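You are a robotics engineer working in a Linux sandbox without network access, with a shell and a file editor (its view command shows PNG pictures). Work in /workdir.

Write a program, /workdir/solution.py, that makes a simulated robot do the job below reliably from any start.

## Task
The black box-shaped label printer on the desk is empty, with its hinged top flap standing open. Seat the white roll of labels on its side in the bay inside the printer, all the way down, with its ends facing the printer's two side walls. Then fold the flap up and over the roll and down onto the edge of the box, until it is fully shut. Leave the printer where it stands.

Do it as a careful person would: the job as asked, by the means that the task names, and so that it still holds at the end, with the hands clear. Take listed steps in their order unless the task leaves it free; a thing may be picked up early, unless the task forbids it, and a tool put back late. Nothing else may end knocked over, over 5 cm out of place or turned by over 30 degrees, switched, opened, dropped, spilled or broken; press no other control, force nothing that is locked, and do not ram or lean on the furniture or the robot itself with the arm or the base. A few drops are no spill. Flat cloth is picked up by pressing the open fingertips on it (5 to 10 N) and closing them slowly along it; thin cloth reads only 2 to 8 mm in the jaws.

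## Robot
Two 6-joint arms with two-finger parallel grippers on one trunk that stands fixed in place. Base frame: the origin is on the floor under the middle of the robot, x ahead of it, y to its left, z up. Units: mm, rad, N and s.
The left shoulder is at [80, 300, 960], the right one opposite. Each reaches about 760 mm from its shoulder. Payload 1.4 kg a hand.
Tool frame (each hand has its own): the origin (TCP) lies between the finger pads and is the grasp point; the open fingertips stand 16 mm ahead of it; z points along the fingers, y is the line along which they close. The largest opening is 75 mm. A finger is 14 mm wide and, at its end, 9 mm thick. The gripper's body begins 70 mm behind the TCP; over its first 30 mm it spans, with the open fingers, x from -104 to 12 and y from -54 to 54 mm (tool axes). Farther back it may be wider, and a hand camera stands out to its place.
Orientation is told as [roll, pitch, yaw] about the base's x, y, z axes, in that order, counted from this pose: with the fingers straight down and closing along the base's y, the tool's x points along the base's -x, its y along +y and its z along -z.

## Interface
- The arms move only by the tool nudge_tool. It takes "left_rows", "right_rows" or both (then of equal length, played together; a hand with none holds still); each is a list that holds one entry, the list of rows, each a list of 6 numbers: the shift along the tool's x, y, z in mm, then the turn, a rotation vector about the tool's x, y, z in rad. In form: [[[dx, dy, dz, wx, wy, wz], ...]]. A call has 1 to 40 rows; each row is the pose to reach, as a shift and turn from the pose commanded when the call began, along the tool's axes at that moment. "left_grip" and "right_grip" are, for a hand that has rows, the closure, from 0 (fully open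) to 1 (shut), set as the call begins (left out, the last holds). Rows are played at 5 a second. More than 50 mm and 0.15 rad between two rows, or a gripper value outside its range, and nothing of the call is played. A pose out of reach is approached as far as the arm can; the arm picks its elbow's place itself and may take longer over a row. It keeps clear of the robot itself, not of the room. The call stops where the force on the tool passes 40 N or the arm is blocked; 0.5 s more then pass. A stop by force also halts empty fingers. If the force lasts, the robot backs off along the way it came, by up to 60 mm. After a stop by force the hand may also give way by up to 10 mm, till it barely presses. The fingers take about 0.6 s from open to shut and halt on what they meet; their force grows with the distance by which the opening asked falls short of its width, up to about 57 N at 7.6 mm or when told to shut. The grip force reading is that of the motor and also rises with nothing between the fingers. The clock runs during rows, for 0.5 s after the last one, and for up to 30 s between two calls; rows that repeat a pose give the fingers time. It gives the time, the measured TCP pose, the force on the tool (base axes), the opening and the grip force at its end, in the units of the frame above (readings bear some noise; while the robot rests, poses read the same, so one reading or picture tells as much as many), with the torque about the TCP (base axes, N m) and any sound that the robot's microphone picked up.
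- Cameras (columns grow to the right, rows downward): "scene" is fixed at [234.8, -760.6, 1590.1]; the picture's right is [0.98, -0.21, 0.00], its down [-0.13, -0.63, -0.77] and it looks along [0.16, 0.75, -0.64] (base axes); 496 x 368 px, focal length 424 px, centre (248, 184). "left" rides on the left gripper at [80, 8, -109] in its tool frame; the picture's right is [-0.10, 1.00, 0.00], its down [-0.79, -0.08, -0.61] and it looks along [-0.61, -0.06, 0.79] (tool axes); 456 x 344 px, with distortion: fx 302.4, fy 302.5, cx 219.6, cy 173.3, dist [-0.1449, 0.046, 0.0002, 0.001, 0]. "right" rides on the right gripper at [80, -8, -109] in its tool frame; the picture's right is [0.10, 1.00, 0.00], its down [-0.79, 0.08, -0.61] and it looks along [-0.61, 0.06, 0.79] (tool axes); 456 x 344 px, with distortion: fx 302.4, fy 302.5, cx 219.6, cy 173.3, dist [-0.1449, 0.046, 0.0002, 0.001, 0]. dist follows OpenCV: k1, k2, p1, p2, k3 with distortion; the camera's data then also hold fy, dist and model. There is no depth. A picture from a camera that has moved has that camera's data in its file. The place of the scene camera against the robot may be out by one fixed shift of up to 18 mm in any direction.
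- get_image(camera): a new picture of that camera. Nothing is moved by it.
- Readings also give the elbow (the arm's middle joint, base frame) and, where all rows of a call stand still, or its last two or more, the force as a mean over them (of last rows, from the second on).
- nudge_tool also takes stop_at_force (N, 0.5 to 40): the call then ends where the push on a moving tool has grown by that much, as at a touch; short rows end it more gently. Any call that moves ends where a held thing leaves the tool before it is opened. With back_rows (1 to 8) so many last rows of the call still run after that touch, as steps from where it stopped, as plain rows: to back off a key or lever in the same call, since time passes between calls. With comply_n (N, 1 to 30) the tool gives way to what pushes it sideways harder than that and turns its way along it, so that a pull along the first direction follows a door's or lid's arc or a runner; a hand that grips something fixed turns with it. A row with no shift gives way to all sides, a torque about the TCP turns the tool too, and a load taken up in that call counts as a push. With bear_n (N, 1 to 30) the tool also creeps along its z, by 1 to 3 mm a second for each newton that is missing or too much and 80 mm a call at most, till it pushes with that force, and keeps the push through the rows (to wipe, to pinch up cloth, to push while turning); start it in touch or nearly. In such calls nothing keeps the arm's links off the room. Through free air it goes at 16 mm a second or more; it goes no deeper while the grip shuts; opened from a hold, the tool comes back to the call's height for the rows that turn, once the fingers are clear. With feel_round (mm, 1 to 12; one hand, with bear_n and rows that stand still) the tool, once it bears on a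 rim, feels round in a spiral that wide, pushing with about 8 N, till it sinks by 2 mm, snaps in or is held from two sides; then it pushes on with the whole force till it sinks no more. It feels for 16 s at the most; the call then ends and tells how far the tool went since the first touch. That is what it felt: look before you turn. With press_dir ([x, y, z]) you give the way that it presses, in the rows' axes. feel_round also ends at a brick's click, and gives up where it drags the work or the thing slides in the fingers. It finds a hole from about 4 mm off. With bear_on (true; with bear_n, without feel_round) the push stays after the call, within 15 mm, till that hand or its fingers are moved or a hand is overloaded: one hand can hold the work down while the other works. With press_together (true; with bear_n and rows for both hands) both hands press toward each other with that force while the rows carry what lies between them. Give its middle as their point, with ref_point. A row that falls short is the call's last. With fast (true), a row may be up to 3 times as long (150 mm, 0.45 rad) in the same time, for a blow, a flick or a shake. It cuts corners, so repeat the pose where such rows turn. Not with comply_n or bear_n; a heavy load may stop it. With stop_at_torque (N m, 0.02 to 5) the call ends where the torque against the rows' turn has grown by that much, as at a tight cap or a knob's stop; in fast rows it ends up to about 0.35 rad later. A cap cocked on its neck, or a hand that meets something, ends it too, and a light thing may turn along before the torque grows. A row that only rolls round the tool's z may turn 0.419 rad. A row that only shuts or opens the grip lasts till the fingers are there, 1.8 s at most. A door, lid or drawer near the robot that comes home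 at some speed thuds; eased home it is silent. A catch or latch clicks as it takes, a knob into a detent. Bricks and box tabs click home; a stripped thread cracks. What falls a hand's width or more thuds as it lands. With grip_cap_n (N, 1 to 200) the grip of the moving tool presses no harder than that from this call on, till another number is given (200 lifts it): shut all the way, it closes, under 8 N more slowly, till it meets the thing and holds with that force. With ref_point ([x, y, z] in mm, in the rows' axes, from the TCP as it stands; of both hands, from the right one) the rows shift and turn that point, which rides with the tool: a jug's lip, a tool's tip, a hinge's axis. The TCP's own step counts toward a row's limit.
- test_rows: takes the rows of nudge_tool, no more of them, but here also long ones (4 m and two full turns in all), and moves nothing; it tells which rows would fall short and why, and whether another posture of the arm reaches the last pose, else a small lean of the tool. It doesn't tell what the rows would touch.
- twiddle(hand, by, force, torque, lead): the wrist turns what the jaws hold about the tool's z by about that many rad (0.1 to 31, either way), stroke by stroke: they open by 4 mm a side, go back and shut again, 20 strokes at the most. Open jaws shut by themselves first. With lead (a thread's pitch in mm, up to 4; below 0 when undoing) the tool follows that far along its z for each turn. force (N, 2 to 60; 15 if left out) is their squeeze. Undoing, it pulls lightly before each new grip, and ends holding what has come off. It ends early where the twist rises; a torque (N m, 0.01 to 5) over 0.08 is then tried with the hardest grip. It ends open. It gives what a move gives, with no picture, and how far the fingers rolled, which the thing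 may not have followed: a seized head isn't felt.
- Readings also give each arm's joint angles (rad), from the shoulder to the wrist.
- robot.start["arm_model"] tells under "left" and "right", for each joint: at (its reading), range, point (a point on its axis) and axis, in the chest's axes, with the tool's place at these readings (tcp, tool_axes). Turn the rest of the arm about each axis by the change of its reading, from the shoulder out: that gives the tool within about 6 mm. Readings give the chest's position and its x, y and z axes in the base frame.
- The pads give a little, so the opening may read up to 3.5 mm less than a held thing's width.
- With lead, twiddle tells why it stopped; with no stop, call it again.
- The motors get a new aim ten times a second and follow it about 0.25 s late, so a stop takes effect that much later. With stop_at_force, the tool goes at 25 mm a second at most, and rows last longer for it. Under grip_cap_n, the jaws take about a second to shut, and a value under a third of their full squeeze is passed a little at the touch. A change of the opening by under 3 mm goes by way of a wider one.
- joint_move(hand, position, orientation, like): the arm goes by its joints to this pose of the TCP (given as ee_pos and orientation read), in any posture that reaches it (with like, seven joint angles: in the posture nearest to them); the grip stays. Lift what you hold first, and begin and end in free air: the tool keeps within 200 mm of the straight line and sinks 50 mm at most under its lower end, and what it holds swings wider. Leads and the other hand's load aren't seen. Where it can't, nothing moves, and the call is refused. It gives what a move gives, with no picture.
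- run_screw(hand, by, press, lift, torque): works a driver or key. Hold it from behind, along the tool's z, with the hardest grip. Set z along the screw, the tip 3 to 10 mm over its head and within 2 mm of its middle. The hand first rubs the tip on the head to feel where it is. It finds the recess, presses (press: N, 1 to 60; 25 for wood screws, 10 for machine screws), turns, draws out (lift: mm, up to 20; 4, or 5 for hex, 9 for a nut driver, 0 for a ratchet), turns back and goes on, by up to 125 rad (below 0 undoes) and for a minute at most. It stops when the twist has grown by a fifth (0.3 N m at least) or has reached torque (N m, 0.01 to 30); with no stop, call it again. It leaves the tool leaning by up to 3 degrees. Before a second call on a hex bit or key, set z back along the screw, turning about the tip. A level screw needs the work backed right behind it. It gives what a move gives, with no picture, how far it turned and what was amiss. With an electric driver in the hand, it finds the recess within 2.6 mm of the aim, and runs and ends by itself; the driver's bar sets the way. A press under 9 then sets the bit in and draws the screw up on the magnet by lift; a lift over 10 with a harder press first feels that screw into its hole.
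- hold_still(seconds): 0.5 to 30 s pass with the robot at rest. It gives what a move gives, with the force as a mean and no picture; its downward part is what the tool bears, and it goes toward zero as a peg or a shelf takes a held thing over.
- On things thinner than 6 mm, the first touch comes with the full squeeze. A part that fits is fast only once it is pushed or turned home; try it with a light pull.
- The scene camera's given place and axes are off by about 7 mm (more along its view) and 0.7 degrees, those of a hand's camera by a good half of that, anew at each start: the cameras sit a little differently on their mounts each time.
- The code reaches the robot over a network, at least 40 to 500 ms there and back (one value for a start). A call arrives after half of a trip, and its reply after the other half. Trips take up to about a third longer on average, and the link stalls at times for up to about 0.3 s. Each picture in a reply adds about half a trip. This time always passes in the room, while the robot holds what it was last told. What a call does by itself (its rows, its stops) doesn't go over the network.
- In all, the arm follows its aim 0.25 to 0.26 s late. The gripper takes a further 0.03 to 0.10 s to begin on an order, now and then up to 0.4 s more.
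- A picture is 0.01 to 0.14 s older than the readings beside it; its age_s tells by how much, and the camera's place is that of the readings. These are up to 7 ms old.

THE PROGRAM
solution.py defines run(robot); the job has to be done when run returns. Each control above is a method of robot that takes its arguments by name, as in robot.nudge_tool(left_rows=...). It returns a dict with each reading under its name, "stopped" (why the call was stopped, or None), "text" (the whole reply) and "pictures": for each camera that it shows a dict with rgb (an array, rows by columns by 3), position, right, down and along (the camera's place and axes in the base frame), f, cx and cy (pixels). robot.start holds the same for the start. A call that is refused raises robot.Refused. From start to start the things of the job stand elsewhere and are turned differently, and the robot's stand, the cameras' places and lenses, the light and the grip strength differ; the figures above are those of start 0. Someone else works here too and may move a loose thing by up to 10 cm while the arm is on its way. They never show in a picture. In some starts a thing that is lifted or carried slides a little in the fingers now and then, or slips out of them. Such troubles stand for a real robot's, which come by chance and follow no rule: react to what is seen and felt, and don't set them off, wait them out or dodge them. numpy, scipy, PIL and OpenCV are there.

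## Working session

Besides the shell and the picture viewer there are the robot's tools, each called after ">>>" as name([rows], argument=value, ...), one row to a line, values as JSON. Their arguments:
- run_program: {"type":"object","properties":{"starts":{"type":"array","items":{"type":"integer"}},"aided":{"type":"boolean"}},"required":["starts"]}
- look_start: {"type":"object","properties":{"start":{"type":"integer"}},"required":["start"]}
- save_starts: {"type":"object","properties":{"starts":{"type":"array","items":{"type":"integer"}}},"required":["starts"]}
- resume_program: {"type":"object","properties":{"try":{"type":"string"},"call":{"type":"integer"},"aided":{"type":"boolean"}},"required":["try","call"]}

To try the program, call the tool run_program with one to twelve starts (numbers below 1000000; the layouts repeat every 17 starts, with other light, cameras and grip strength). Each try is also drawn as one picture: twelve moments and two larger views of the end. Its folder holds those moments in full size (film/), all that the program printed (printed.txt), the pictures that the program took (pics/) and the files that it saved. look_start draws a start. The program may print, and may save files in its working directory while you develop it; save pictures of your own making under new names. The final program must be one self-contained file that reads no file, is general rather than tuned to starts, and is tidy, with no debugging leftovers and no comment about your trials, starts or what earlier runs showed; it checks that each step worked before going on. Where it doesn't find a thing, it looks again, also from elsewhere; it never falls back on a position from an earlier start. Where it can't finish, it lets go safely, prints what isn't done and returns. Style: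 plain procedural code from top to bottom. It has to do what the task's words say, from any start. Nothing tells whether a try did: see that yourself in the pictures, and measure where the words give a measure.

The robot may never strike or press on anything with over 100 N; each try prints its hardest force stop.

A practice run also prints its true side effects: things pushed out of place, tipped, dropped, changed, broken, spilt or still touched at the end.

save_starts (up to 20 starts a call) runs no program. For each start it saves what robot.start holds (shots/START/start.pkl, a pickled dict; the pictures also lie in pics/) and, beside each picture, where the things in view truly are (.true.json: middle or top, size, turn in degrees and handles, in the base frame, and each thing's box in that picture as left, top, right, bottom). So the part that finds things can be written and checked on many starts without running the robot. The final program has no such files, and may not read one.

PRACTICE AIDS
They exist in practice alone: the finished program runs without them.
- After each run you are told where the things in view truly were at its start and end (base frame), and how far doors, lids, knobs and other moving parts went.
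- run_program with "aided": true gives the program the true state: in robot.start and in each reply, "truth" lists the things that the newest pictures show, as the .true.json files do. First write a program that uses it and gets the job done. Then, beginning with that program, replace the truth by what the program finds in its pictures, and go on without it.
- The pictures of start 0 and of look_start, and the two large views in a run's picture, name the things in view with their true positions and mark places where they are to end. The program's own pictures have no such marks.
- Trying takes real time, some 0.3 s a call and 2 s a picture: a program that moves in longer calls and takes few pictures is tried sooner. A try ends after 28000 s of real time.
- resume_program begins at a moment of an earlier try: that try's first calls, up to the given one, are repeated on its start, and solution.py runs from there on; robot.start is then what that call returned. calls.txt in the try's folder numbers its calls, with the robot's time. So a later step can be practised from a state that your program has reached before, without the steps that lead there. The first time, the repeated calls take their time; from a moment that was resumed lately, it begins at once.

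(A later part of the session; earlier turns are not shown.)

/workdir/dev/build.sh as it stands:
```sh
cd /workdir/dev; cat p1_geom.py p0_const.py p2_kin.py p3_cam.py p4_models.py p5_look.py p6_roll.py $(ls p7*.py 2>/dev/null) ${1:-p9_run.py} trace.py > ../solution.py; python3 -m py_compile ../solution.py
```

```bash
cd /workdir; cat dev/p5_look.py dev/p6_roll.py
```

```text
# ---------------------------------------------------------------- looking

def look_scene(job):
    """A picture from the fixed camera, with the arms masked."""
    view = make_view(job.robot.get_image(camera="scene")["pictures"]["scene"])
    view.pose = job.scene_fix @ view.pose
    view.pivot, view.doubt = view.pose, (6, 0.012)
    for arm in job.arms:
        centres, radii = arm_balls(arm, joints_now(job, arm)[None])
        points = apply(inv(view.pose), centres[0])
        for uv, depth, radius in zip(pixels(view, points), points[:, 2], radii):
            if depth > 50:
                cv2.circle(view.clear, (int(uv[0]), int(uv[1])), int((radius + 8) * view.focal[0] / depth), 0, -1)
    trace(job, "look", None, view=view)
    return view


def look(job, arm):
    """A picture from the hand at rest, with the camera's corrected pose and the fingers masked."""
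    for _ in range(3):
        view = make_view(job.robot.get_image(camera=arm.name)["pictures"][arm.name])
        if np.linalg.norm(view.pose[:3, 3] - apply(read_pose(job.reply, arm.name), arm.given_mount[:3, 3])) < 2:
            break
        job.reply = job.robot.hold_still(seconds=1.0)
        trace(job, "swing", arm)
    view.pivot = tool_pose(job, arm)
    view.pose = view.pivot @ arm.mount
    view.doubt = (3, 0.012) if arm.sightings else (5, 0.05)
    mask_fingers(view, arm.mount, job.reply[arm.name + "_grip_width"])
    trace(job, "look", arm, view=view)
    return view


def without_roll(view, roll):
    """The view with a roll at this pose masked as well."""
    pose = inv(view.pose) @ roll
    mask = paint(view, [pixels(view, apply(pose, outline(view, pose, ROLL)))], 3)
    return SimpleNamespace(**{**vars(view), "clear": view.clear * mask})


def look_at(job, arm, point, distance, leans=(0, 0.15, 0.3, 0.45, 0.6, 0.8)):
    """Bring the hand to where its camera has the point in clear view, and take a picture. None if it can't."""
    heading = np.arctan2(*(point - apply(arm.chest, arm.points[0]))[1::-1])
    options, costs = [], []
    for turn in (0, -0.3, 0.3, -0.6, 0.6):
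        for lean in leans:
            for scale in (1, 0.85, 1.2):
                hand = frame(turn=(heading + turn) * Z) @ frame(turn=-lean * Y) @ DOWNWARD
                seen = apply(hand @ arm.mount, scale * distance * unit(np.array([0, -0.2, 1])))
                if (point - seen)[2] > DESK + 135:
                    options.append([frame(point - seen) @ hand])
                    costs.append(abs(turn) + lean + 2 * abs(scale - 1))
    best = choose(job, arm, options, costs, 35) if options else None
    if best is None or not travel(job, arm, options[best][0]):
        return None
    return look(job, arm)


def calibrate_mount(job, arm):
    """Find how the camera sits on the hand from the outline of the open fingers."""
    view = make_view(job.robot.get_image(camera=arm.name)["pictures"][arm.name])
    given = inv(read_pose(job.reply, arm.name)) @ view.pose
    edges = finger_edges(arm.name, 75.0)
    found = fit_edges(view, lambda *_: edges, lambda x: inv(frame(4 * x[:3]) @ given @ frame(turn=0.006 * x[3:])),
                      6, (24, 20, 14, 10, 6, 4, 3, 2))
    if found.share > max(arm.mount_share, 0.4):
        arm.mount, arm.mount_share = inv(found.pose), found.share
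    trace(job, "mount", arm, share=found.share, x=found.x)
    return arm.mount_share > 0.75


def calibrate_joints(job):
    """Fit the joints' offsets and the printer's place to all that the hands have seen of the printer."""
    def errors(x):
        printer = frame([*x[:2], DESK], x[2] * Z)
        parts = [(x[:3] - job.printer_guess) / job.printer_doubt, x[3:] / np.tile(OFFSET_SPREAD, 2)]
        for arm, offsets in zip(job.arms, x[3:].reshape(2, 7)):
            for joints, seen in arm.sightings:
                parts.append(pose_errors((printer @ seen)[None], forward(arm, joints + offsets)[0])[0] / 2)
        return np.concatenate(parts)
    x = least_squares(errors, np.append(job.printer_guess, np.zeros(14)), loss="soft_l1", x_scale="jac").x
    job.printer = frame([*x[:2], DESK], x[2] * Z)
    for arm, offsets in zip(job.arms, x[3:].reshape(2, 7)):
        arm.offsets = offsets
    trace(job, "calibrate", None, printer=x[:3], left=np.degrees(x[3:10]), right=np.degrees(x[10:]))


def on_desk(pose):
    return frame([*pose[:2, 3], DESK], yaw_of(pose) * Z)


def see_printer(job, view, doubt):
    """The printer's fit near its last known place, else anywhere in the picture, else None."""
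    found = None if job.printer is None else fit_printer(view, job.printer, doubt, job.lid)
    if found is not None and found.good:
        found = refit_printer(view, found.world, job.lid)
    if found is None or not found.good or found.share < 0.62:
        fits = [fit for fit in (found, find_printer(view, job.lid)) if fit and fit.good]
        found = max(fits, key=lambda fit: fit.share, default=None)
    trace(job, "printer", None, fit=found)
    return found


def sight_printer(job, arm, view):
    """Find the printer in a hand's picture and use that to calibrate the arm."""
    found = view and see_printer(job, view, 30)
    if not found:
        return False
    if job.printer is None or np.linalg.norm(found.world[:2, 3] - job.printer[:2, 3]) > 55:
        job.printer_guess = np.append(found.world[:2, 3], yaw_of(found.world))
        job.printer_doubt = np.array([25, 25, 0.1])
        for each in job.arms:
            each.sightings = []
    arm.sightings.append((joints_now(job, arm), inv(arm.mount @ found.pose)))
    calibrate_joints(job)
    return True


def locate_printer(job):
    """Find the printer, and calibrate both arms and the scene camera against it."""
    left = job.arms[0]
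    in_scene = find_printer(look_scene(job))
    if in_scene:
        job.printer = on_desk(in_scene.world)
        job.printer_guess = np.append(job.printer[:2, 3], yaw_of(job.printer))
        job.printer_doubt = np.array([14, 14, 0.01])
    for y in (300, 120, -60):
        if job.printer is None and travel(job, left, frame([300, y, 1060], -0.3 * Y) @ DOWNWARD):
            sight_printer(job, left, look(job, left))
    if job.printer is None:
        return False
    for arm in 2 * job.arms:
        for distance, side in ((300, 0), (340, -40), (270, 40)):
            if len(arm.sightings) < 2:
                sight_printer(job, arm, look_at(job, arm, apply(job.printer, [side - 20, side, 55]), distance))
        rest(job, arm)
    in_scene = see_printer(job, look_scene(job), 20)
    if in_scene:
        job.scene_fix = job.printer @ inv(in_scene.world)
    return bool(left.sightings)


def check_printer(job):
    """Take note if the scene camera shows that the printer no longer stands where it stood."""
    found = see_printer(job, look_scene(job), 12)
    if found and np.linalg.norm(found.world[:2, 3] - job.printer[:2, 3]) > 12:
        job.printer = on_desk(found.world)


def upright(roll):
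    return abs(roll[2, 0]) > 0.8


def squared(roll):
    """The same roll with its frame's y level, and stood straight if it is on end."""
    if upright(roll):
        return frame(roll[:3, 3], np.pi / 2 * Y)
    return frame(roll[:3, 3], yaw_of(roll) * Z) @ frame(turn=-np.arcsin(roll[2, 0]) * Y)


def over_printer(job, roll):
    return box_distance(apply(inv(job.printer), roll[:3, 3])[:2], [BOX_FRONT, -BOX_HALF], [BOX_BACK, BOX_HALF]) < 15


def seated(job, roll):
    local = inv(job.printer) @ roll
    return bool(np.all(np.abs(local[:3, 3] - SEAT * Z) < [8, 8, 6]) and np.abs(local[::2, 0]).max() < 0.1)


def see_roll_in_printer(job, view):
    """The roll's pose if the picture shows it in or on the printer, else None. Also places the printer anew."""
    expected = job.printer @ frame(SEAT * Z, np.pi / 2 * Z)
    printer = see_printer(job, without_roll(view, expected), 12)
    if printer is None:
        return None
    job.printer = on_desk(printer.world)
    found = max((fit_roll_in(view, printer.world, printer.world @ frame([x, y, SEAT], np.pi / 2 * Z), 3)
                 for x in (-4, 0, 4) for y in (-2, 2)), key=lambda fit: fit.share)
    if not found.good or found.share < 0.7:
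        fits = [fit for fit in (found, find_roll_in(view, printer.world)) if fit and fit.good]
        found = max(fits, key=lambda fit: fit.share, default=None)
    trace(job, "inside", None, fit=found, rel=found and inv(printer.world) @ found.world)
    if found is None or not over_printer(job, found.world):
        return None
    return squared(job.printer @ inv(printer.world) @ found.world)


def locate_roll(job):
    """Look for the roll: in the printer if it was last there, with the scene camera, then from the hands."""
    left = job.arms[0]
    last, job.roll = job.roll, None
    places = [(480, -150), (480, -350), (640, -150), (640, -350), (450, 0), (480, 350), (640, 350), (700, 100)]
    plan = ["scene"] + ([] if last is None else [last[:2, 3]]) + ["printer"] + places
    if last is not None and over_printer(job, last):
        plan.insert(0, "printer")
    for step in plan:
        if isinstance(step, str) and step == "printer":
            rest(job, job.arms[1])
            view = look_at(job, left, apply(job.printer, [0, 0, 50]), 250, (-0.1, 0, 0.15, 0.3, 0.45))
            job.roll = view and see_roll_in_printer(job, view)
        else:
            if isinstance(step, str):
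                for arm in job.arms:
                    rest(job, arm)
                view = look_scene(job)
            else:
                arm = job.arms[int(step[1] < job.printer[1, 3])]
                rest(job, job.arms[arm.side > 0])
                view = look_at(job, arm, np.append(step, DESK + ROLL_RADIUS), 340)
            for pose in job.ruled_out:
                view = view and without_roll(view, pose)
            found = view and find_roll(view)
            trace(job, "roll", None, fit=found)
            if found and not over_printer(job, found.world):
                job.roll = squared(found.world)
        if job.roll is not None:
            return True
    return False


# ---------------------------------------------------------------- handling the roll

def hand_on(roll, flip, lean, held=GRIP):
    """The tool's pose on the roll: flip turns the hand end for end, lean tips it about the roll's axis."""
    return roll @ frame(turn=lean * X) @ frame(turn=flip * np.pi * Z) @ DOWNWARD @ inv(held)


def in_bay(printer, height):
    return printer @ frame(height * Z, np.pi / 2 * Z)


def plan_grip(job, arm, tilts, near=None):
    """The best (flip, lean, held) for taking the roll with this hand, or None. Tilts slant the roll in the jaws."""
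    leans = np.arange(24) * np.pi / 12 if upright(job.roll) else np.linspace(-0.48, 0.48, 13)
    grips = [(flip, lean, frame(GRIP[:3, 3], tilt * Y)) for flip in (0, 1) for lean in leans for tilt in tilts]
    options = [[backed(hand_on(job.roll, *grip), distance) for distance in (0, 62)] for grip in grips]
    costs = [np.arccos(-poses[0][2, 2]) + abs(grip[2][0, 2]) for poses, grip in zip(options, grips)]
    best = choose(job, arm, options, costs, 3, ("roll",), near)
    return None if best is None else grips[best]


def see_roll(job, arm, doubt):
    """Where the hand's camera sees the roll now, its x kept the way of job.roll's; None if it doesn't."""
    view = look(job, arm)
    if over_printer(job, job.roll):
        found = fit_roll_in(view, job.printer, job.roll, min(doubt, 15))
    else:
        found = fit_roll(view, job.roll, doubt)
        if not found.good or found.share < 0.7:
            fits = [fit for fit in (found, find_roll(view)) if fit and fit.good]
            found = max(fits, key=lambda fit: fit.share, default=found)
    trace(job, "roll", arm, fit=found)
    if not found.good:
        return None
    return squared(found.world @ frame(turn=np.pi * Z * (found.world[:3, 0] @ job.roll[:3, 0] < 0)))


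def see_held(job, arm, view):
    """Measure how the roll sits in the fingers. False if it isn't there."""
    fits = []
    for tilt in (0, -0.25, 0.25):
        def place(x):
            return inv(arm.mount) @ arm.held @ frame([8, 1, 6] * x[:3], [0, tilt + 0.12 * x[3], 0.03 * x[4]])
        fits.append(fit_edges(view, roll_edges, place, 5, (24, 17, 12, 8, 6, 4, 3, 2, 2), 500))
        if fits[-1].share > 0.7:
            break
    found = max(fits, key=lambda fit: fit.score)
    trace(job, "held", arm, fit=found, held=arm.mount @ found.pose)
    if found.share > 0.45:
        arm.held = arm.mount @ found.pose
    return found.share > 0.45


def gripping(job, arm):
    return 62 < job.reply[arm.name + "_grip_width"] < 73.5


def line_up(job, arm, grip):
    """Steer the open hand to just over the roll. The pose to grip it in, or None if it has gone elsewhere."""
    above = [backed(hand_on(job.roll, *grip), distance) for distance in (110, 90, 75, 62)]
    start = choose(job, arm, [[pose] for pose in above], range(4), 3, ("roll",))
    if start is None or not travel(job, arm, above[start]):
        return None
    doubt = 30
    for _ in range(7):
        seen = see_roll(job, arm, doubt)
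        if seen is None:
            return None
        moved = np.linalg.norm(seen[:3, 3] - job.roll[:3, 3])
        turned = np.arccos(min(seen[:3, 0] @ job.roll[:3, 0], 1))
        job.roll, doubt = seen, 10
        if moved > 35 or turned > 0.3:
            job.roll_known = True
            return None
        goal = hand_on(seen, *grip)
        off = inv(goal) @ tool_pose(job, arm)
        if abs(off[1, 3]) < 1.6 and abs(off[0, 3]) < 4 and off[2, 3] > -70 and moved < 8:
            return goal
        if not settle(job, arm, backed(goal, 56), 1.4):
            return None
    return goal if abs(off[1, 3]) < 4 and moved < 8 else None


def pick_up(job, arm, grip):
    """Take the roll up, steering by the hand's camera. False, with the hand open and clear, if that failed."""
    job.roll_known = False
    goal = line_up(job, arm, grip)
    if goal is None:
        return False
    arm.held = grip[2]
    if move(job, arm, backed(goal, 28), 12) and move(job, arm, goal, 12) and settle(job, arm, goal, 2.5):
        if see_held(job, arm, look(job, arm)) and np.all(np.abs(arm.held[:3, 3] - GRIP[:3, 3]) < [12, 8, 6]):
            set_grip(job, arm, 1.0)
            height = DESK + 128 - goal[2, 3] if over_printer(job, job.roll) else 30
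            if gripping(job, arm) and move(job, arm, raised(tool_pose(job, arm), max(height, 30)), 10):
                if gripping(job, arm) and see_held(job, arm, look(job, arm)):
                    return True
    let_go(job, arm)
    return False


def let_go(job, arm, distance=65):
    """Open the fingers and draw them back along their length."""
    job.roll, job.roll_known = squared(tool_pose(job, arm) @ arm.held), False
    set_grip(job, arm, 0.0)
    arm.held = None
    start = tool_pose(job, arm)
    for part in (0.4, 1):
        move(job, arm, backed(start, part * distance), 12)


def plan_staging(job, arm):
    """A spot beside the printer where this hand can lay the roll and the left one can take it, and how to lay it."""
    spots = [job.printer @ frame([x, y, ROLL_RADIUS], yaw * Z) for x in (-80, -55, -30) for y in (-150, -180, -210)
             for yaw in np.arange(12) * np.pi / 12]
    grips = [(flip, lean) for flip in (0, 1) for lean in np.linspace(-0.4, 0.4, 9)]
    hands = (arm, arm.held, 65), (job.arms[0], GRIP, 90)
    costs = []
    for hand, held, top in hands:
        poses = [backed(hand_on(spot, *grip, held), back) for spot in spots for grip in grips for back in (0, top)]
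        room = solve_joints(hand, poses)[1].reshape(len(spots), len(grips), 2).min(2)
        costs.append(np.where(room > 0.08, np.abs(grips)[:, 1] + 2 * np.maximum(0.25 - room, 0), np.inf))
    total = costs[0].min(1) + 1.5 * costs[1].min(1)
    for index in np.argsort(total)[:np.isfinite(total).sum()]:
        poses = [hand_on(spots[index], *grips[cost[index].argmin()], held) for cost, (_, held, _) in zip(costs, hands)]
        if all(clearance(job, hand, solve_joints(hand, pose)[0], ("desk", "arm", "roll"))[0] > 18
               for pose, (hand, _, _) in zip(poses, hands)):
            return poses[0] @ arm.held
    return None


def set_down(job, arm, spot):
    """Lay the held roll on the desk, in the pose spot if there is one and a way to it, and let go."""
    if spot is None or not carry(job, arm, raised(spot, 25) @ inv(arm.held)):
        spot = tool_pose(job, arm) @ arm.held
        spot = raised(spot, DESK + ROLL_RADIUS + (ROLL_HALF - 10) * abs(spot[2, 0]) - spot[2, 3])
    if gripping(job, arm) and not over_printer(job, spot):
        see_held(job, arm, look(job, arm))
        settle(job, arm, raised(spot, 12) @ inv(arm.held), 2.5)
        move(job, arm, raised(spot, -3) @ inv(arm.held), 5)
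    let_go(job, arm)


def plan_seating(job, arm):
    """How to hold the hand on the way down into the bay: its flip, and its lean at each of BAY_HEIGHTS."""
    plans = [(flip, low + extra * np.array([1, 0.6, 0.3, 0]))
             for flip in (0, 1) for low in np.arange(0.06, 0.25, 0.04) for extra in (0, 0.05, 0.1, 0.15)]
    options = [[hand_on(in_bay(job.printer, height), flip, -lean, arm.held) for height, lean in zip(BAY_HEIGHTS, leans)]
               for flip, leans in plans]
    costs = [3 * abs(leans[3] - 0.13) + leans[0] - leans[3] for _, leans in plans]
    best = choose(job, arm, options, costs, 5, ("box",))
    trace(job, "plan", arm, plan=None if best is None else plans[best])
    return None if best is None else plans[best]


def see_bay(job, arm, printer):
    """The printer's pose from one picture, which also tells how the roll sits in the fingers. None if it can't."""
    view = look(job, arm)
    if not gripping(job, arm) or not see_held(job, arm, view):
        return None
    view = without_roll(view, view.pivot @ arm.held)
    view.doubt = (2, 0.008)
    found = refit_printer(view, printer)
    trace(job, "bay", arm, fit=found, rel=inv(found.world) @ view.pivot @ arm.held)
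    return found.world if found.share > 0.48 and found.score > 40 else None


def seat_roll(job, arm):
    """Line the held roll up over the bay and lower it between the guides. False if it isn't down there."""
    check_printer(job)
    plan = plan_seating(job, arm)
    if plan is None:
        return False

    def over(printer, height):
        return hand_on(in_bay(printer, height), plan[0], -np.interp(-height, -BAY_HEIGHTS, plan[1]), arm.held)

    printer, inside = job.printer, False
    if not carry(job, arm, over(printer, BAY_HEIGHTS[0])):
        return False
    for _ in range(14):
        printer = see_bay(job, arm, printer)
        if printer is None:
            break
        off = inv(in_bay(printer, 0)) @ tool_pose(job, arm) @ arm.held
        along, across, height = np.abs(off[:3, 3])
        level = np.abs(off[1:3, 0]).max()
        inside = height < 91 and along < 4 and level < 0.06
        if inside:
            break
        if along < 1.3 and across < 3.5 and height < 108 and level < 0.025:
            move(job, arm, over(printer, min(height - 12, 86)), 6)
        else:
            if height < 99:
                move(job, arm, raised(tool_pose(job, arm), 104 - height), 8)
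            settle(job, arm, over(printer, 103), 0.9)
    if not inside:
        if gripping(job, arm):
            move(job, arm, over(job.printer, BAY_HEIGHTS[0]), 10)
        return False
    job.printer = on_desk(printer)
    for height in (70, 58, BAY_HEIGHTS[-1]):
        if not move(job, arm, over(printer, height), 7):
            break
    return True


def load_roll(job):
    """Go on until the roll is seen seated in the bay. Returns what is amiss, or None."""
    left, right = job.arms
    for _ in range(14):
        if not job.roll_known and not locate_roll(job):
            return "the roll was not found where a hand can take it"
        if seated(job, job.roll):
            return None
        bay_joints = solve_joints(left, hand_on(in_bay(job.printer, BAY_HEIGHTS[0]), 0, -0.2))[0]
        grip = None if upright(job.roll) else plan_grip(job, left, (0,), bay_joints)
        if grip:
            rest(job, right)
            if pick_up(job, left, grip):
                if seat_roll(job, left) or not gripping(job, left):
                    let_go(job, left, 75)
                else:
                    set_down(job, left, plan_staging(job, left))
            continue
        for arm, other in ((right, left), (left, right)):
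            rest(job, other)
            grip = plan_grip(job, arm, (-0.75, 0.75) if upright(job.roll) else np.linspace(-0.45, 0.45, 7))
            if grip:
                if pick_up(job, arm, grip):
                    set_down(job, arm, plan_staging(job, arm))
                break
        else:
            job.ruled_out.append(job.roll)
            job.roll_known = False
    return "the roll could not be seated"
```

```bash
cd /workdir; cat dev/p7_lid.py dev/p9_run.py dev/trace.py dev/dbg.py dev/tr.sh; ls runs
```

```text
# ---------------------------------------------------------------- shutting the lid

def fit_lid(view, printer, degrees):
    """Fit the printer's outline with the lid at this angle. Its merit asks for a dark lid as well."""
    angle = np.radians(degrees)
    found = fit_edges(view, lambda *where: printer_outline(*where, angle), placing(view, printer, 8, 0.05), 9,
                      reaches_for(view, printer, 10))
    lid = 1 - paint(view, [pixels(view, apply(found.pose, outline(view, found.pose, lid_corners(angle))))], 0)
    shown = cv2.erode(lid, np.ones((5, 5))) * view.clear
    found.dark = (dark_cue(view) * shown).sum() / (shown.sum() + 1)
    found.degrees, found.world, found.merit = degrees, view.pose @ found.pose, found.share * found.dark
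    return found


def find_lid(view, printer):
    """The fit of the lid's angle that explains the picture best."""
    fits = [fit_lid(view, printer, degrees) for degrees in range(0, 101, 5)]
    best = max(fits, key=lambda fit: fit.merit)
    fits += [fit_lid(view, best.world, best.degrees + change) for change in (-2.5, 0, 2.5) if best.degrees + change >= 0]
    trace(None, "lidfit", None, fits=[(f.degrees, round(float(f.share), 2), round(float(f.dark), 2)) for f in sorted(fits, key=lambda f: -f.merit)[:5]])
    return max(fits, key=lambda fit: fit.merit)


def see_lid(job):
    """Measure the lid's angle from the right hand, else from the left one or the scene. False if none shows it."""
    for arm in (job.arms[1], job.arms[0], None):
        for other in job.arms:
            if other is not arm:
                rest(job, other)
        view = look_at(job, arm, apply(job.printer, [-20, 0, 90]), 380, (0.3, 0.45, 0.6, 0.8)) if arm else look_scene(job)
        if view is None:
            continue
        found = find_lid(view, job.printer)
        if found.merit > 0.55 and found.score > 60:
            job.lid = np.radians(found.degrees)
            return True
    return False


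def straddling(job, angle, flip, lean, gap, depth):
    """The tool's pose with the lid's front edge between the open fingers, gap from the upper one, depth behind the TCP."""
    edge = apply(lid_frame(angle), LID_EDGE)
    turn = frame(turn=-lean * Y) @ frame(turn=(0.5 + flip) * np.pi * Z) @ DOWNWARD
    return job.printer @ frame(edge) @ turn @ frame([0, (37.5 - gap) * (1 - 2 * flip), depth])


def pull_lid(job, arm):
    """Hook the upper finger over the lid's edge and draw the lid over the roll, till it is half shut."""
    angles = np.linspace(job.lid, LID_HALF_SHUT, 8)
    options, costs = [], []
    for flip in (0, 1):
        for extra in (0, 0.08, -0.08, 0.16):
            leans = extra + np.interp(angles, np.radians([40, 90]), [1.22, 0.9])
            options.append([straddling(job, angles[0], flip, leans[0] + 0.05, 28, -60),
                            straddling(job, angles[0], flip, leans[0], 22, 33),
                            *[straddling(job, angle, flip, lean, 8, 30) for angle, lean in zip(angles[1:], leans[1:])],
                            straddling(job, angles[-1], flip, leans[-1], 25, -50)])
            costs.append(abs(extra))
    best = choose(job, arm, options, costs, 10, ("lid",))
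    if best is None:
        return
    before, hooked, *arc, after = options[best]
    if travel(job, arm, before) and move(job, arm, hooked, 12):
        follow(job, arm, solve_joints(arm, arc)[0], 10)
        job.lid = LID_HALF_SHUT
    move(job, arm, after if job.lid == LID_HALF_SHUT else before, 12)


def pressing(job, angle, heading, lean, gap=0):
    """The tool's pose with the shut fingertips gap over the lid's flat top."""
    spot = apply(lid_frame(angle), [-115, 0, LID_PROFILE[3][1] + gap])
    return job.printer @ frame(spot, heading * Z) @ frame(turn=-lean * Y) @ DOWNWARD @ frame(-16 * Z)


def press_lid(job, arm):
    """Follow the lid down with the fingertips on its top, and press it home."""
    angles = np.linspace(job.lid + 0.2, 0, 8)
    heading = np.arctan2(*(job.printer[:3, 3] - apply(arm.chest, arm.points[0]))[1::-1]) - yaw_of(job.printer)
    extras = (0, 0.1, 0.2, 0.3)
    options = [[pressing(job, angles[0], heading, 0.15 + extra + 0.35 * angles[0], 15),
                *[pressing(job, angle, heading, 0.15 + extra + 0.35 * angle) for angle in angles[1:]],
                pressing(job, 0, heading, 0.15 + extra, 45)] for extra in extras]
    best = choose(job, arm, options, extras, 10, ("lid",))
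    if best is None or not travel(job, arm, options[best][0]):
        return
    set_grip(job, arm, 1.0)
    *arc, home, after = options[best][1:]
    if follow(job, arm, solve_joints(arm, arc + [home])[0], 7):
        move(job, arm, raised(home, -8), 4)
    move(job, arm, after, 10)
    set_grip(job, arm, 0.0)
    job.lid = 0.0


def shut_lid(job):
    """Go on until the lid is seen shut. Returns what is amiss, or None."""
    left, right = job.arms
    for _ in range(7):
        rest(job, right)
        if job.lid > np.radians(62):
            pull_lid(job, left)
        else:
            press_lid(job, left)
        if not see_lid(job):
            return "the lid could not be seen"
        if job.lid == 0:
            return None
    return "the lid is not fully shut"


# ---------------------------------------------------------------- the job

def get_ready(job):
    """Lift the hands out of the way and calibrate their cameras."""
    for arm in job.arms:
        take_aim(job, arm)
        move(job, arm, raised(tool_pose(job, arm), 60))
        rest(job, arm)
        for y in (340, 220, 420):
            if calibrate_mount(job, arm):
                break
            travel(job, arm, frame([340, arm.side * y, 1030], -0.2 * Y) @ DOWNWARD)
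        rest(job, arm)


def run(robot):
    job = SimpleNamespace(robot=robot, reply=robot.start, printer=None, lid=LID_OPEN, roll=None, roll_known=False,
                          ruled_out=[], scene_fix=np.eye(4), arms=[make_arm(robot.start, hand) for hand in ("left", "right")])
    get_ready(job)
    amiss = "the printer was not found" if not locate_printer(job) else load_roll(job) or shut_lid(job)
    for arm in job.arms:
        rest(job, arm)
    print("Not done: " + amiss if amiss else "Done: the roll is seated and the lid is shut.")



import pickle as _pk
_LOG=[]; _GL=[]; _TR={}
def _fmt(v):
    if isinstance(v,SimpleNamespace):
        s=f"[sh {v.share:.2f} n {v.seen}"+(f" wh {v.white:.2f} shown {v.shown:.2f}" if hasattr(v,'white') else '')+(f' r {v.rough:.2f}' if hasattr(v,'rough') else '')
        return s+(' '+_fmt(v.world) if hasattr(v,'world') else '')+']'
    if isinstance(v,np.ndarray) and v.shape==(4,4):
        return '('+' '.join(f'{a:.1f}' for a in v[:3,3])+f' yaw {np.degrees(yaw_of(v)):.1f} up {np.degrees(np.arcsin(np.clip(v[2,0],-1,1))):.1f})'
    if isinstance(v,np.ndarray): return '['+' '.join(f'{a:.2f}' for a in v.ravel())+']'
    if isinstance(v,float): return f'{v:.2f}'
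    return str(v)
def trace(job,tag,arm=None,**kw):
    job=job or _TR['job']; _TR['job']=job
    r=job.reply; t=f"{r.get('time_s',0):6.1f} #{_TR.get('n',0)} {tag} {arm.name[0] if arm else '-'}"
    if tag=='look':
        v=kw['view']; T={a['name']:a for a in _TR.get('truth') or []}
        _LOG.append(dict(n=_TR.get('n'),hand=arm.name if arm else 'scene',view={k:(x.astype(np.uint8) if k in('rgb','clear') else x) for k,x in vars(v).items() if k not in('grey','tint')},truth=T,printer=job.printer,roll=job.roll,held=arm.held if arm else None,mount=arm.mount if arm else None,reply={k:x for k,x in r.items() if k not in('pictures','text','truth')}))
        s=f'{t} pic{len(_LOG)-1}'
        if 'label roll' in T: s+=f" TRUE roll {T['label roll']['centre']} {T['label roll'].get('yaw')} {T['label roll'].get('tilt')}"
        if 'label printer' in T: s+=f" prn {T['label printer']['centre']} {T['label printer'].get('yaw')}"
        if 'label printer lid' in T: s+=f" lid {T['label printer lid']['now']}"
        print(s,file=_OUT); return
    if tag=='glide':
        _GL.append((_TR.get('n'),arm.name,arm.held is not None,kw['target'],kw['way'],arm.aim,joints_now(job,arm),arm.lags)); return
    if tag=='play':
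        h=arm.name; extra=[l for l in r['text'].split('\n') if not l.startswith(('left_','right_','chest','time_s','left joints','right joints'))]
        print(t,_fmt(tool_pose(job,arm)),'F',r.get(h+'_mean force',r[h+'_wrist_force']),'w',r[h+'_grip_width'],'lag',np.round(1000*(arm.aim-joints_now(job,arm)))[[0,1,3,4,5,6]].astype(int).tolist(),r['stopped'] or '',*extra,file=_OUT); return
    print(t,*[f'{k}={_fmt(v)}' for k,v in kw.items()],file=_OUT)
class _Rob:
    def __init__(s,r): s.r=r; s.start=r.start; s.Refused=r.Refused
    def __getattr__(s,k):
        def f(*a,**kw):
            o=getattr(s.r,k)(*a,**kw); _TR['n']=_TR.get('n',0)+1; _TR['truth']=o.get('truth'); return o
        return f
_run=run
def run(robot):
    global _OUT
    _OUT=open('trace.txt','w')
    try: _run(_Rob(robot))
    finally:
        _OUT.close(); _pk.dump(_LOG,open('log.pkl','wb')); _pk.dump(_GL,open('glides.pkl','wb'))
from ba import *
from types import SimpleNamespace
import sheet
load('p1_geom','p0_const','p2_kin','p3_cam','p4_models','p5_look','p6_roll','p7_lid')
G['trace']=lambda *a,**k:None
globals().update({k:v for k,v in G.items() if not k.startswith('__')})
def getview(e):
    v=SimpleNamespace(**e['view']); rgb=v.rgb.astype(np.float32); v.rgb=rgb; v.clear=v.clear.astype(np.float32)
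    soft=np.log(cv2.GaussianBlur(rgb,(0,0),1.2)+8); v.grey=cv2.GaussianBlur(rgb.mean(2),(0,0),0.6); v.tint=soft[...,1]-(soft[...,0]+soft[...,2])/2
    return v
def getlog(run): return pickle.load(open(f'/workdir/runs/{run}/log.pkl','rb'))
def true_printer(e):
    t=e['truth']['label printer']; yaw=np.radians(t['yaw']+90)
    return frame([*t['centre'][:2],DESK],yaw*Z)@frame([27,0,0])
def tile(ims,out,cols=2):
    while len(ims)%cols: ims.append(np.zeros_like(ims[0]))
    h=max(i.shape[0] for i in ims); w=max(i.shape[1] for i in ims)
    ims=[cv2.copyMakeBorder(i,0,h-i.shape[0],0,w-i.shape[1],0) for i in ims]
    cv2.imwrite(out,np.vstack([np.hstack(ims[i:i+cols]) for i in range(0,len(ims),cols)]))
#!/bin/sh
# usage: tr.sh run from to [all]
awk -v a=$2 -v b=$3 '{n=substr($2,2)+0; if(n>=a&&n<=b) print}' /workdir/runs/$1/trace.txt | sed 's/stops so far: [0-9]*//; s/np.int64(\([0-9]*\))/\1/g; s/np.float[0-9]*(\([0-9.]*\))/\1/g; s/\.0,/,/g; s/\.0\]/]/g; s/^ *[0-9.]* //' | { if [ -n "$4" ]; then cat; else grep -v ' play .*\] *$'; fi; } | cut -c1-210
002_start1
003_start0
004_start0
005_start10
005_start2
005_start3
005_start4
005_start5
005_start6
006_start3
007_start3
008_start3
009_start3
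009_start4
010_start4
011_start4
```

```bash
cd /workdir; sh dev/build.sh; echo built
```

```text
built
```

>>> run_program(starts=[0,5,6,9], aided=true)

```text
start 0: the program ran to its end; ended at 456 s after 179 calls; force stops 0; side effects: none; picture: runs/012_start0/film.png
truly, at the start (base frame, mm): label roll middle [493.0, -307.0, 785.0], turned 100.0 degrees; label printer roll bay top [535.0, 80.0, 758.0], turned -90.0 degrees; label printer lid middle [643.0, 80.0, 906.0], turned to 100.0 degrees (shut 0.0, open 100.0); label printer middle [508.0, 80.0, 787.0], turned -90.0 degrees; middle desk drawer middle [500.0, 175.0, 654.0], slid to 0.0 (shut 0.0, open 320.0); right desk drawer middle [500.0, -454.0, 654.0], slid to 0.0 (shut 0.0, open 320.0); rubber stamp middle [650.0, -600.0, 789.0], turned -55.0 degrees; mouse middle [760.0, 240.0, 766.0], turned -90.0 degrees; whiteboard eraser middle [710.0, 125.0, 764.0], turned -66.0 degrees; ink pad middle [675.0, -700.0, 758.0], turned -90.0 degrees; label printer cord middle [682.0, 29.0, 760.0]; right mouse button middle [790.0, 227.0, 767.0], slid to -0.0 (shut 0.0, open 1.0); notebook middle [720.0, -460.0, 756.0], turned -99.0 degrees
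truly, at the end (base frame, mm): label roll middle [458.0, -105.0, 785.0], turned -151.0 degrees; label printer roll bay top [535.0, 80.0, 758.0], turned -90.0 degrees; label printer lid middle [643.0, 80.0, 906.0], turned to 100.0 degrees (shut 0.0, open 100.0); label printer middle [508.0, 80.0, 787.0], turned -90.0 degrees; right desk drawer middle [500.0, -454.0, 654.0], slid to 0.0 (shut 0.0, open 320.0); middle desk drawer middle [500.0, 175.0, 654.0], slid to 0.0 (shut 0.0, open 320.0)
truly, parts that move: label printer lid turns from 0 (shut) to 100 (open) degrees: 100 at the start, 100 to 100 on the way, 100 at the end; middle desk drawer slides from 0 (shut) to 320 (open) mm: 0 at the start, 0 to 0 on the way, 0 at the end; right desk drawer slides from 0 (shut) to 320 (open) mm: 0 at the start, 0 to 0 on the way, 0 at the end; right mouse button slides from 0 (shut) to 1 (open) mm: -0 at the start, -0 to -0 on the way, -0 at the end; label feed button slides from 0 (shut) to 2 (open) mm: -0 at the start, -0 to -0 on the way, -0 at the end; left mouse button slides from 0 (shut) to 1 (open) mm: -0 at the start, -0 to -0 on the way, -0 at the end; number pad clear key slides from 0 (shut) to 2 (open) mm: -0 at the start, -0 to -0 on the way, -0 at the end; stapler arm turns from 0 (shut) to 9 (open) degrees: -0 at the start, -0 to -0 on the way, -0 at the end
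Not done: the roll could not be seated

start 5: the program ran to its end; ended at 240 s after 95 calls; force stops 0; side effects: none; picture: runs/012_start5/film.png
truly, at the start (base frame, mm): label roll middle [450.0, -151.0, 785.0], turned -17.0 degrees; label printer roll bay top [485.0, 180.0, 758.0], turned -90.0 degrees; label printer lid middle [593.0, 180.0, 906.0], turned to 100.0 degrees (shut 0.0, open 100.0); label printer middle [458.0, 180.0, 787.0], turned -90.0 degrees; label feed button middle [368.0, 152.0, 790.0], slid to -0.0 (shut 0.0, open 2.0); whiteboard eraser middle [660.0, 225.0, 764.0], turned -66.0 degrees; rubber stamp middle [600.0, -500.0, 789.0], turned -55.0 degrees; notebook middle [670.0, -360.0, 756.0], turned -99.0 degrees; label printer cord middle [632.0, 129.0, 760.0]; mouse middle [710.0, 340.0, 766.0], turned -90.0 degrees; number pad clear key middle [674.0, 491.0, 761.0], slid to -0.0 (shut 0.0, open 2.0); number pad plus key middle [694.0, 462.0, 761.0], slid to -0.0 (shut 0.0, open 2.0); stapler arm middle [716.0, -161.0, 791.0], turned to -0.0 degrees (shut 0.0, open 9.0); right mouse button middle [740.0, 327.0, 767.0], slid to -0.0 (shut 0.0, open 1.0); left mouse button middle [740.0, 353.0, 767.0], slid to -0.0 (shut 0.0, open 1.0); number pad dot key middle [694.0, 481.0, 761.0], slid to -0.0 (shut 0.0, open 2.0)
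truly, at the end (base frame, mm): label roll middle [487.0, 179.0, 793.0], turned 90.0 degrees; label printer lid middle [462.0, 180.0, 857.0], turned to -0.0 degrees (shut 0.0, open 100.0); label feed button middle [368.0, 152.0, 790.0], slid to -0.0 (shut 0.0, open 2.0); label printer middle [458.0, 180.0, 787.0], turned -90.0 degrees; middle desk drawer middle [450.0, 275.0, 654.0], slid to 0.0 (shut 0.0, open 320.0); right desk drawer middle [450.0, -354.0, 654.0], slid to 0.0 (shut 0.0, open 320.0)
truly, parts that move: label printer lid turns from 0 (shut) to 100 (open) degrees: 100 at the start, -0 to 100 on the way, -0 at the end; label feed button slides from 0 (shut) to 2 (open) mm: -0 at the start, -0 to -0 on the way, -0 at the end; number pad clear key slides from 0 (shut) to 2 (open) mm: -0 at the start, -0 to -0 on the way, -0 at the end; number pad plus key slides from 0 (shut) to 2 (open) mm: -0 at the start, -0 to -0 on the way, -0 at the end; stapler arm turns from 0 (shut) to 9 (open) degrees: -0 at the start, -0 to -0 on the way, -0 at the end; right mouse button slides from 0 (shut) to 1 (open) mm: -0 at the start, -0 to -0 on the way, -0 at the end; left mouse button slides from 0 (shut) to 1 (open) mm: -0 at the start, -0 to -0 on the way, -0 at the end; number pad dot key slides from 0 (shut) to 2 (open) mm: -0 at the start, -0 to -0 on the way, -0 at the end
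Done: the roll is seated and the lid is shut.

start 6: the program ran to its end; ended at 620 s after 260 calls; force stops 0; side effects: none; picture: runs/012_start6/film.png
truly, at the start (base frame, mm): label roll middle [493.0, -19.0, 785.0], turned -43.0 degrees; label printer roll bay top [585.0, 180.0, 758.0], turned -90.0 degrees; label printer lid middle [693.0, 180.0, 906.0], turned to 100.0 degrees (shut 0.0, open 100.0); label feed button middle [468.0, 152.0, 790.0], slid to -0.0 (shut 0.0, open 2.0); label printer middle [558.0, 180.0, 787.0], turned -90.0 degrees; middle desk drawer middle [550.0, 275.0, 654.0], slid to 0.0 (shut 0.0, open 320.0); right desk drawer middle [550.0, -354.0, 654.0], slid to 0.0 (shut 0.0, open 320.0); whiteboard eraser middle [760.0, 225.0, 764.0], turned -66.0 degrees; label printer cord middle [732.0, 129.0, 760.0]; notebook middle [770.0, -360.0, 756.0], turned -99.0 degrees; mouse middle [810.0, 340.0, 766.0], turned -90.0 degrees; number pad clear key middle [774.0, 491.0, 761.0], slid to -0.0 (shut 0.0, open 2.0); stapler arm middle [816.0, -161.0, 791.0], turned to -0.0 degrees (shut 0.0, open 9.0); ink pad middle [725.0, -600.0, 758.0], turned -90.0 degrees
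truly, at the end (base frame, mm): label printer lid middle [562.0, 180.0, 857.0], turned to -0.0 degrees (shut 0.0, open 100.0); label feed button middle [468.0, 152.0, 790.0], slid to -0.0 (shut 0.0, open 2.0); label printer middle [558.0, 180.0, 787.0], turned -90.0 degrees; middle desk drawer middle [550.0, 275.0, 654.0], slid to 0.0 (shut 0.0, open 320.0); right desk drawer middle [550.0, -354.0, 654.0], slid to 0.0 (shut 0.0, open 320.0)
truly, parts that move: label printer lid turns from 0 (shut) to 100 (open) degrees: 100 at the start, -0 to 100 on the way, -0 at the end; label feed button slides from 0 (shut) to 2 (open) mm: -0 at the start, -0 to -0 on the way, -0 at the end; middle desk drawer slides from 0 (shut) to 320 (open) mm: 0 at the start, 0 to 0 on the way, 0 at the end; right desk drawer slides from 0 (shut) to 320 (open) mm: 0 at the start, 0 to 0 on the way, 0 at the end; number pad clear key slides from 0 (shut) to 2 (open) mm: -0 at the start, -0 to -0 on the way, -0 at the end; stapler arm turns from 0 (shut) to 9 (open) degrees: -0 at the start, -0 to -0 on the way, -0 at the end; right mouse button slides from 0 (shut) to 1 (open) mm: -0 at the start, -0 to -0 on the way, -0 at the end; left mouse button slides from 0 (shut) to 1 (open) mm: -0 at the start, -0 to -0 on the way, -0 at the end
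Done: the roll is seated and the lid is shut.

start 9: the program ran to its end; ended at 287 s after 86 calls; force stops 0; side effects: none; picture: runs/012_start9/film.png
truly, at the start (base frame, mm): label roll middle [566.0, -41.0, 785.0], turned -156.0 degrees; label printer lid middle [693.0, 130.0, 906.0], turned to 100.0 degrees (shut 0.0, open 100.0); label feed button middle [468.0, 102.0, 790.0], slid to -0.0 (shut 0.0, open 2.0); label printer middle [558.0, 130.0, 787.0], turned -90.0 degrees; middle desk drawer middle [550.0, 225.0, 654.0], slid to 0.0 (shut 0.0, open 320.0); right desk drawer middle [550.0, -404.0, 654.0], slid to 0.0 (shut 0.0, open 320.0); whiteboard eraser middle [760.0, 175.0, 764.0], turned -66.0 degrees; rubber stamp middle [700.0, -550.0, 789.0], turned -55.0 degrees; notebook middle [770.0, -410.0, 756.0], turned -99.0 degrees; mouse middle [810.0, 290.0, 766.0], turned -90.0 degrees; label printer cord middle [732.0, 79.0, 760.0]; number pad clear key middle [774.0, 441.0, 761.0], slid to -0.0 (shut 0.0, open 2.0); number pad plus key middle [794.0, 412.0, 761.0], slid to -0.0 (shut 0.0, open 2.0); stapler arm middle [816.0, -211.0, 791.0], turned to -0.0 degrees (shut 0.0, open 9.0); stapler middle [815.0, -210.0, 766.0], turned -62.0 degrees
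truly, at the end (base frame, mm): label roll middle [647.0, -30.0, 785.0], turned 147.0 degrees; label printer roll bay top [585.0, 130.0, 758.0], turned -90.0 degrees; label printer lid middle [693.0, 130.0, 906.0], turned to 100.0 degrees (shut 0.0, open 100.0); label feed button middle [468.0, 102.0, 790.0], slid to -0.0 (shut 0.0, open 2.0); label printer middle [558.0, 130.0, 787.0], turned -90.0 degrees; right desk drawer middle [550.0, -404.0, 654.0], slid to 0.0 (shut 0.0, open 320.0); middle desk drawer middle [550.0, 225.0, 654.0], slid to 0.0 (shut 0.0, open 320.0)
truly, parts that move: label printer lid turns from 0 (shut) to 100 (open) degrees: 100 at the start, 100 to 100 on the way, 100 at the end; label feed button slides from 0 (shut) to 2 (open) mm: -0 at the start, -0 to -0 on the way, -0 at the end; middle desk drawer slides from 0 (shut) to 320 (open) mm: 0 at the start, 0 to 0 on the way, 0 at the end; right desk drawer slides from 0 (shut) to 320 (open) mm: 0 at the start, 0 to 0 on the way, 0 at the end; number pad clear key slides from 0 (shut) to 2 (open) mm: -0 at the start, -0 to -0 on the way, -0 at the end; number pad plus key slides from 0 (shut) to 2 (open) mm: -0 at the start, -0 to -0 on the way, -0 at the end; stapler arm turns from 0 (shut) to 9 (open) degrees: -0 at the start, -0 to -0 on the way, -0 at the end; right mouse button slides from 0 (shut) to 1 (open) mm: -0 at the start, -0 to -0 on the way, -0 at the end
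Not done: the roll was not found where a hand can take it
```

```bash
cd /workdir; sh dev/tr.sh 012_start0 0 110 | cut -c1-190
```

```text
#4 mount l share=0.91 x=[1.03 -0.10 -2.10 -0.17 -0.09 0.20]
#8 mount r share=0.91 x=[-0.81 -0.58 1.52 -0.19 -0.18 0.15]
#9 look - pic0 TRUE roll [493, -307, 785] 100.0 0 prn [508, 80, 787] -90.0 lid 100.0
#11 look l pic1 TRUE roll [493, -307, 785] 100.0 0 prn [508, 80, 787] -90.0 lid 100.0
#11 printer - fit=[sh 0.90 n 377 (531.0 73.8 750.8 yaw -4.7 up -0.1)]
#11 calibrate - printer=[534.81 77.26 -0.01] left=[-0.03 0.17 0.00 0.04 -0.23 0.46 4.05] right=[0.00 0.00 0.00 0.00 0.00 0.00 0.00]
#13 look l pic2 TRUE roll [493, -307, 785] 100.0 0 prn [508, 80, 787] -90.0 lid 100.0
#13 printer - fit=[sh 0.88 n 418 (533.2 76.5 750.1 yaw -0.4 up -0.3)]
#13 calibrate - printer=[534.83 76.63 -0.01] left=[0.01 0.13 0.00 0.23 -0.45 0.54 4.16] right=[0.00 0.00 0.00 0.00 0.00 0.00 0.00]
#16 look r pic3 TRUE roll [493, -307, 785] 100.0 0 prn [508, 80, 787] -90.0 lid 100.0
#16 printer - fit=[sh 0.80 n 397 (535.1 86.4 757.8 yaw 0.9 up 0.8)]
#16 calibrate - printer=[534.74 77.71 -0.01] left=[-0.10 0.02 -0.00 0.40 -0.47 0.53 4.05] right=[-0.41 0.48 -0.00 0.44 0.15 0.24 0.76]
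#18 look r pic4 TRUE roll [493, -307, 785] 100.0 0 prn [508, 80, 787] -90.0 lid 100.0
#18 printer - fit=[sh 0.88 n 373 (537.8 75.6 749.2 yaw -0.9 up 0.2)]
#18 calibrate - printer=[534.91 77.42 -0.00] left=[-0.06 0.08 0.00 0.31 -0.46 0.54 4.16] right=[-0.41 0.52 -0.00 0.23 0.37 0.11 0.43]
#20 look - pic5 TRUE roll [493, -307, 785] 100.0 0 prn [508, 80, 787] -90.0 lid 100.0
#20 printer - fit=[sh 0.78 n 384 (535.7 76.6 742.6 yaw -0.3 up -1.0)]
#21 look - pic6 TRUE roll [493, -307, 785] 100.0 0 prn [508, 80, 787] -90.0 lid 100.0
#21 roll - fit=[sh 0.80 n 134 wh 0.73 shown 1.00 r 0.14 (494.8 -310.1 784.5 yaw 99.6 up 0.1)]
#23 look r pic7 TRUE roll [493, -307, 785] 100.0 0 prn [508, 80, 787] -90.0 lid 100.0
#23 roll r fit=[sh 0.78 n 81 wh 0.90 shown 1.00 r 0.00 (489.4 -310.9 778.3 yaw 100.0 up -0.9)]
#28 look r pic8 TRUE roll [493, -307, 785] 100.0 0 prn [508, 80, 787] -90.0 lid 100.0
#28 roll r fit=[sh 0.79 n 131 wh 0.88 shown 1.00 r 0.00 (488.9 -312.1 779.2 yaw 99.9 up -1.4)]
#31 look r pic9 TRUE roll [493, -307, 785] 100.0 0 prn [508, 80, 787] -90.0 lid 100.0
#31 held r fit=[sh 0.72 n 101] held=(-3.6 -1.4 6.2 yaw -0.0 up 0.1)
#34 look r pic10 TRUE roll [489, -308, 804] 100.0 2 prn [508, 80, 787] -90.0 lid 100.0
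#34 held r fit=[sh 0.78 n 95] held=(-3.4 0.1 5.1 yaw -0.2 up -0.0)
#34 carry r levels=[0, 0, 0, 0, 0, 0, 0, 0, 0, 0, 0, 0, 0, 1, 1] needed=10.77 gap=13.47
#37 look r pic11 TRUE roll [457, -100, 812] -150.0 0 prn [508, 80, 787] -90.0 lid 100.0
#37 held r fit=[sh 0.76 n 95] held=(-3.3 0.0 4.9 yaw -0.5 up -0.1)
#44 look - pic12 TRUE roll [454, -97, 785] -150.0 9 prn [508, 80, 787] -90.0 lid 100.0
#44 roll - fit=None
#46 look r pic13 TRUE roll [454, -97, 785] -150.0 9 prn [508, 80, 787] -90.0 lid 100.0
#46 roll - fit=[sh 0.83 n 132 wh 0.78 shown 1.00 r 0.06 (455.2 -97.6 780.8 yaw 29.9 up -0.1)]
#48 look r pic14 TRUE roll [454, -97, 785] -150.0 9 prn [508, 80, 787] -90.0 lid 100.0
#48 roll r fit=[sh 0.86 n 116 wh 0.94 shown 1.00 r 0.02 (452.3 -98.0 780.1 yaw 30.3 up -0.0)]
#50 look r pic15 TRUE roll [454, -97, 785] -150.0 9 prn [508, 80, 787] -90.0 lid 100.0
#50 roll r fit=[sh 0.82 n 131 wh 0.83 shown 1.00 r 0.02 (451.9 -96.8 781.3 yaw 30.2 up 0.2)]
#53 look r pic16 TRUE roll [454, -97, 785] -150.0 9 prn [508, 80, 787] -90.0 lid 100.0
#53 held r fit=[sh 0.80 n 103] held=(-4.3 1.0 5.3 yaw 0.2 up 0.2)
#56 look r pic17 TRUE roll [451, -99, 801] -150.0 9 prn [508, 80, 787] -90.0 lid 100.0
#56 held r fit=[sh 0.78 n 94] held=(-4.5 0.0 5.4 yaw -0.2 up 0.2)
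#56 carry r levels=[0, 0, 0, 0, 0, 0, 0, 0, 0, 0, 0, 0, 0, 1, 1] needed=10.44 gap=13.03
#58 look r pic18 TRUE roll [454, -99, 809] -150.0 9 prn [508, 80, 787] -90.0 lid 100.0
#58 held r fit=[sh 0.76 n 94] held=(-4.5 -0.0 5.4 yaw -0.2 up 0.2)
#65 look - pic19 TRUE roll [457, -101, 785] -150.0 9 prn [508, 80, 787] -90.0 lid 100.0
#65 roll - fit=None
#67 look r pic20 TRUE roll [457, -101, 785] -150.0 9 prn [508, 80, 787] -90.0 lid 100.0
#67 roll - fit=[sh 0.81 n 132 wh 0.82 shown 1.00 r 0.06 (458.1 -101.8 781.1 yaw 29.5 up -0.1)]
#69 look r pic21 TRUE roll [457, -101, 785] -150.0 9 prn [508, 80, 787] -90.0 lid 100.0
#69 roll r fit=[sh 0.84 n 120 wh 0.93 shown 1.00 r 0.02 (455.7 -101.7 780.1 yaw 29.9 up -0.1)]
#71 look r pic22 TRUE roll [457, -101, 785] -150.0 9 prn [508, 80, 787] -90.0 lid 100.0
#71 roll r fit=[sh 0.83 n 131 wh 0.84 shown 1.00 r 0.01 (454.8 -100.4 780.6 yaw 29.9 up 0.1)]
#74 look r pic23 TRUE roll [457, -101, 785] -150.0 9 prn [508, 80, 787] -90.0 lid 100.0
#74 held r fit=[sh 0.77 n 98] held=(-4.9 0.2 4.2 yaw 0.0 up 0.1)
#77 look r pic24 TRUE roll [456, -100, 806] -150.0 9 prn [508, 80, 787] -90.0 lid 100.0
#77 held r fit=[sh 0.77 n 92] held=(-5.2 -0.0 3.7 yaw -0.0 up 0.2)
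#77 carry r levels=[0, 0, 0, 0, 0, 0, 0, 0, 0, 0, 0, 0, 0, 0, 0] needed=14.79 gap=17.79
#79 look r pic25 TRUE roll [455, -100, 808] -150.0 9 prn [508, 80, 787] -90.0 lid 100.0
#79 held r fit=[sh 0.77 n 92] held=(-5.2 -0.0 3.8 yaw 0.0 up 0.1)
#88 look - pic26 TRUE roll [456, -101, 785] -150.0 9 prn [508, 80, 787] -90.0 lid 100.0
#88 roll - fit=[sh 0.57 n 37 wh 0.98 shown 0.63 r 0.17 (277.5 -335.8 780.8 yaw 78.6 up -0.3)]
#90 look r pic27 TRUE roll [456, -101, 785] -150.0 9 prn [508, 80, 787] -90.0 lid 100.0
#90 roll r fit=[sh 0.20 n 131 wh 0.59 shown 1.00 r 0.34 (278.8 -320.7 781.9 yaw 81.2 up -0.4)]
#92 look - pic28 TRUE roll [456, -101, 785] -150.0 9 prn [508, 80, 787] -90.0 lid 100.0
#92 roll - fit=[sh 0.57 n 35 wh 0.98 shown 0.64 r 0.17 (277.9 -335.2 780.9 yaw 79.0 up -0.3)]
#94 look r pic29 TRUE roll [456, -101, 785] -150.0 9 prn [508, 80, 787] -90.0 lid 100.0
#94 roll r fit=[sh 0.20 n 131 wh 0.58 shown 1.00 r 0.36 (279.4 -320.6 781.5 yaw 81.4 up -0.4)]
#96 look - pic30 TRUE roll [456, -101, 785] -150.0 9 prn [508, 80, 787] -90.0 lid 100.0
#96 roll - fit=None
#98 look r pic31 TRUE roll [456, -101, 785] -150.0 9 prn [508, 80, 787] -90.0 lid 100.0
#98 roll - fit=None
#101 look l pic32 TRUE roll [456, -101, 785] -150.0 9 prn [508, 80, 787] -90.0 lid 100.0
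#101 printer - fit=[sh 0.87 n 219 (534.2 77.1 747.9 yaw -0.7 up -0.2)]
#101 inside - fit=None rel=None
#104 look r pic33 TRUE roll [456, -101, 785] -150.0 9 prn [508, 80, 787] -90.0 lid 100.0
#104 roll - fit=[sh 0.85 n 132 wh 0.78 shown 1.00 r 0.09 (457.1 -102.8 780.0 yaw 29.8 up -0.2)]
#107 look l pic34 TRUE roll [456, -101, 785] -150.0 9 prn [508, 80, 787] -90.0 lid 100.0
#107 roll l fit=[sh 0.80 n 132 wh 0.96 shown 1.00 r 0.04 (457.1 -105.8 783.9 yaw 29.7 up 0.3)]
#110 look l pic35 TRUE roll [456, -101, 785] -150.0 9 prn [508, 80, 787] -90.0 lid 100.0
#110 roll l fit=[sh 0.82 n 131 wh 0.92 shown 1.00 r 0.04 (456.7 -105.8 784.8 yaw 29.8 up 0.4)]
```

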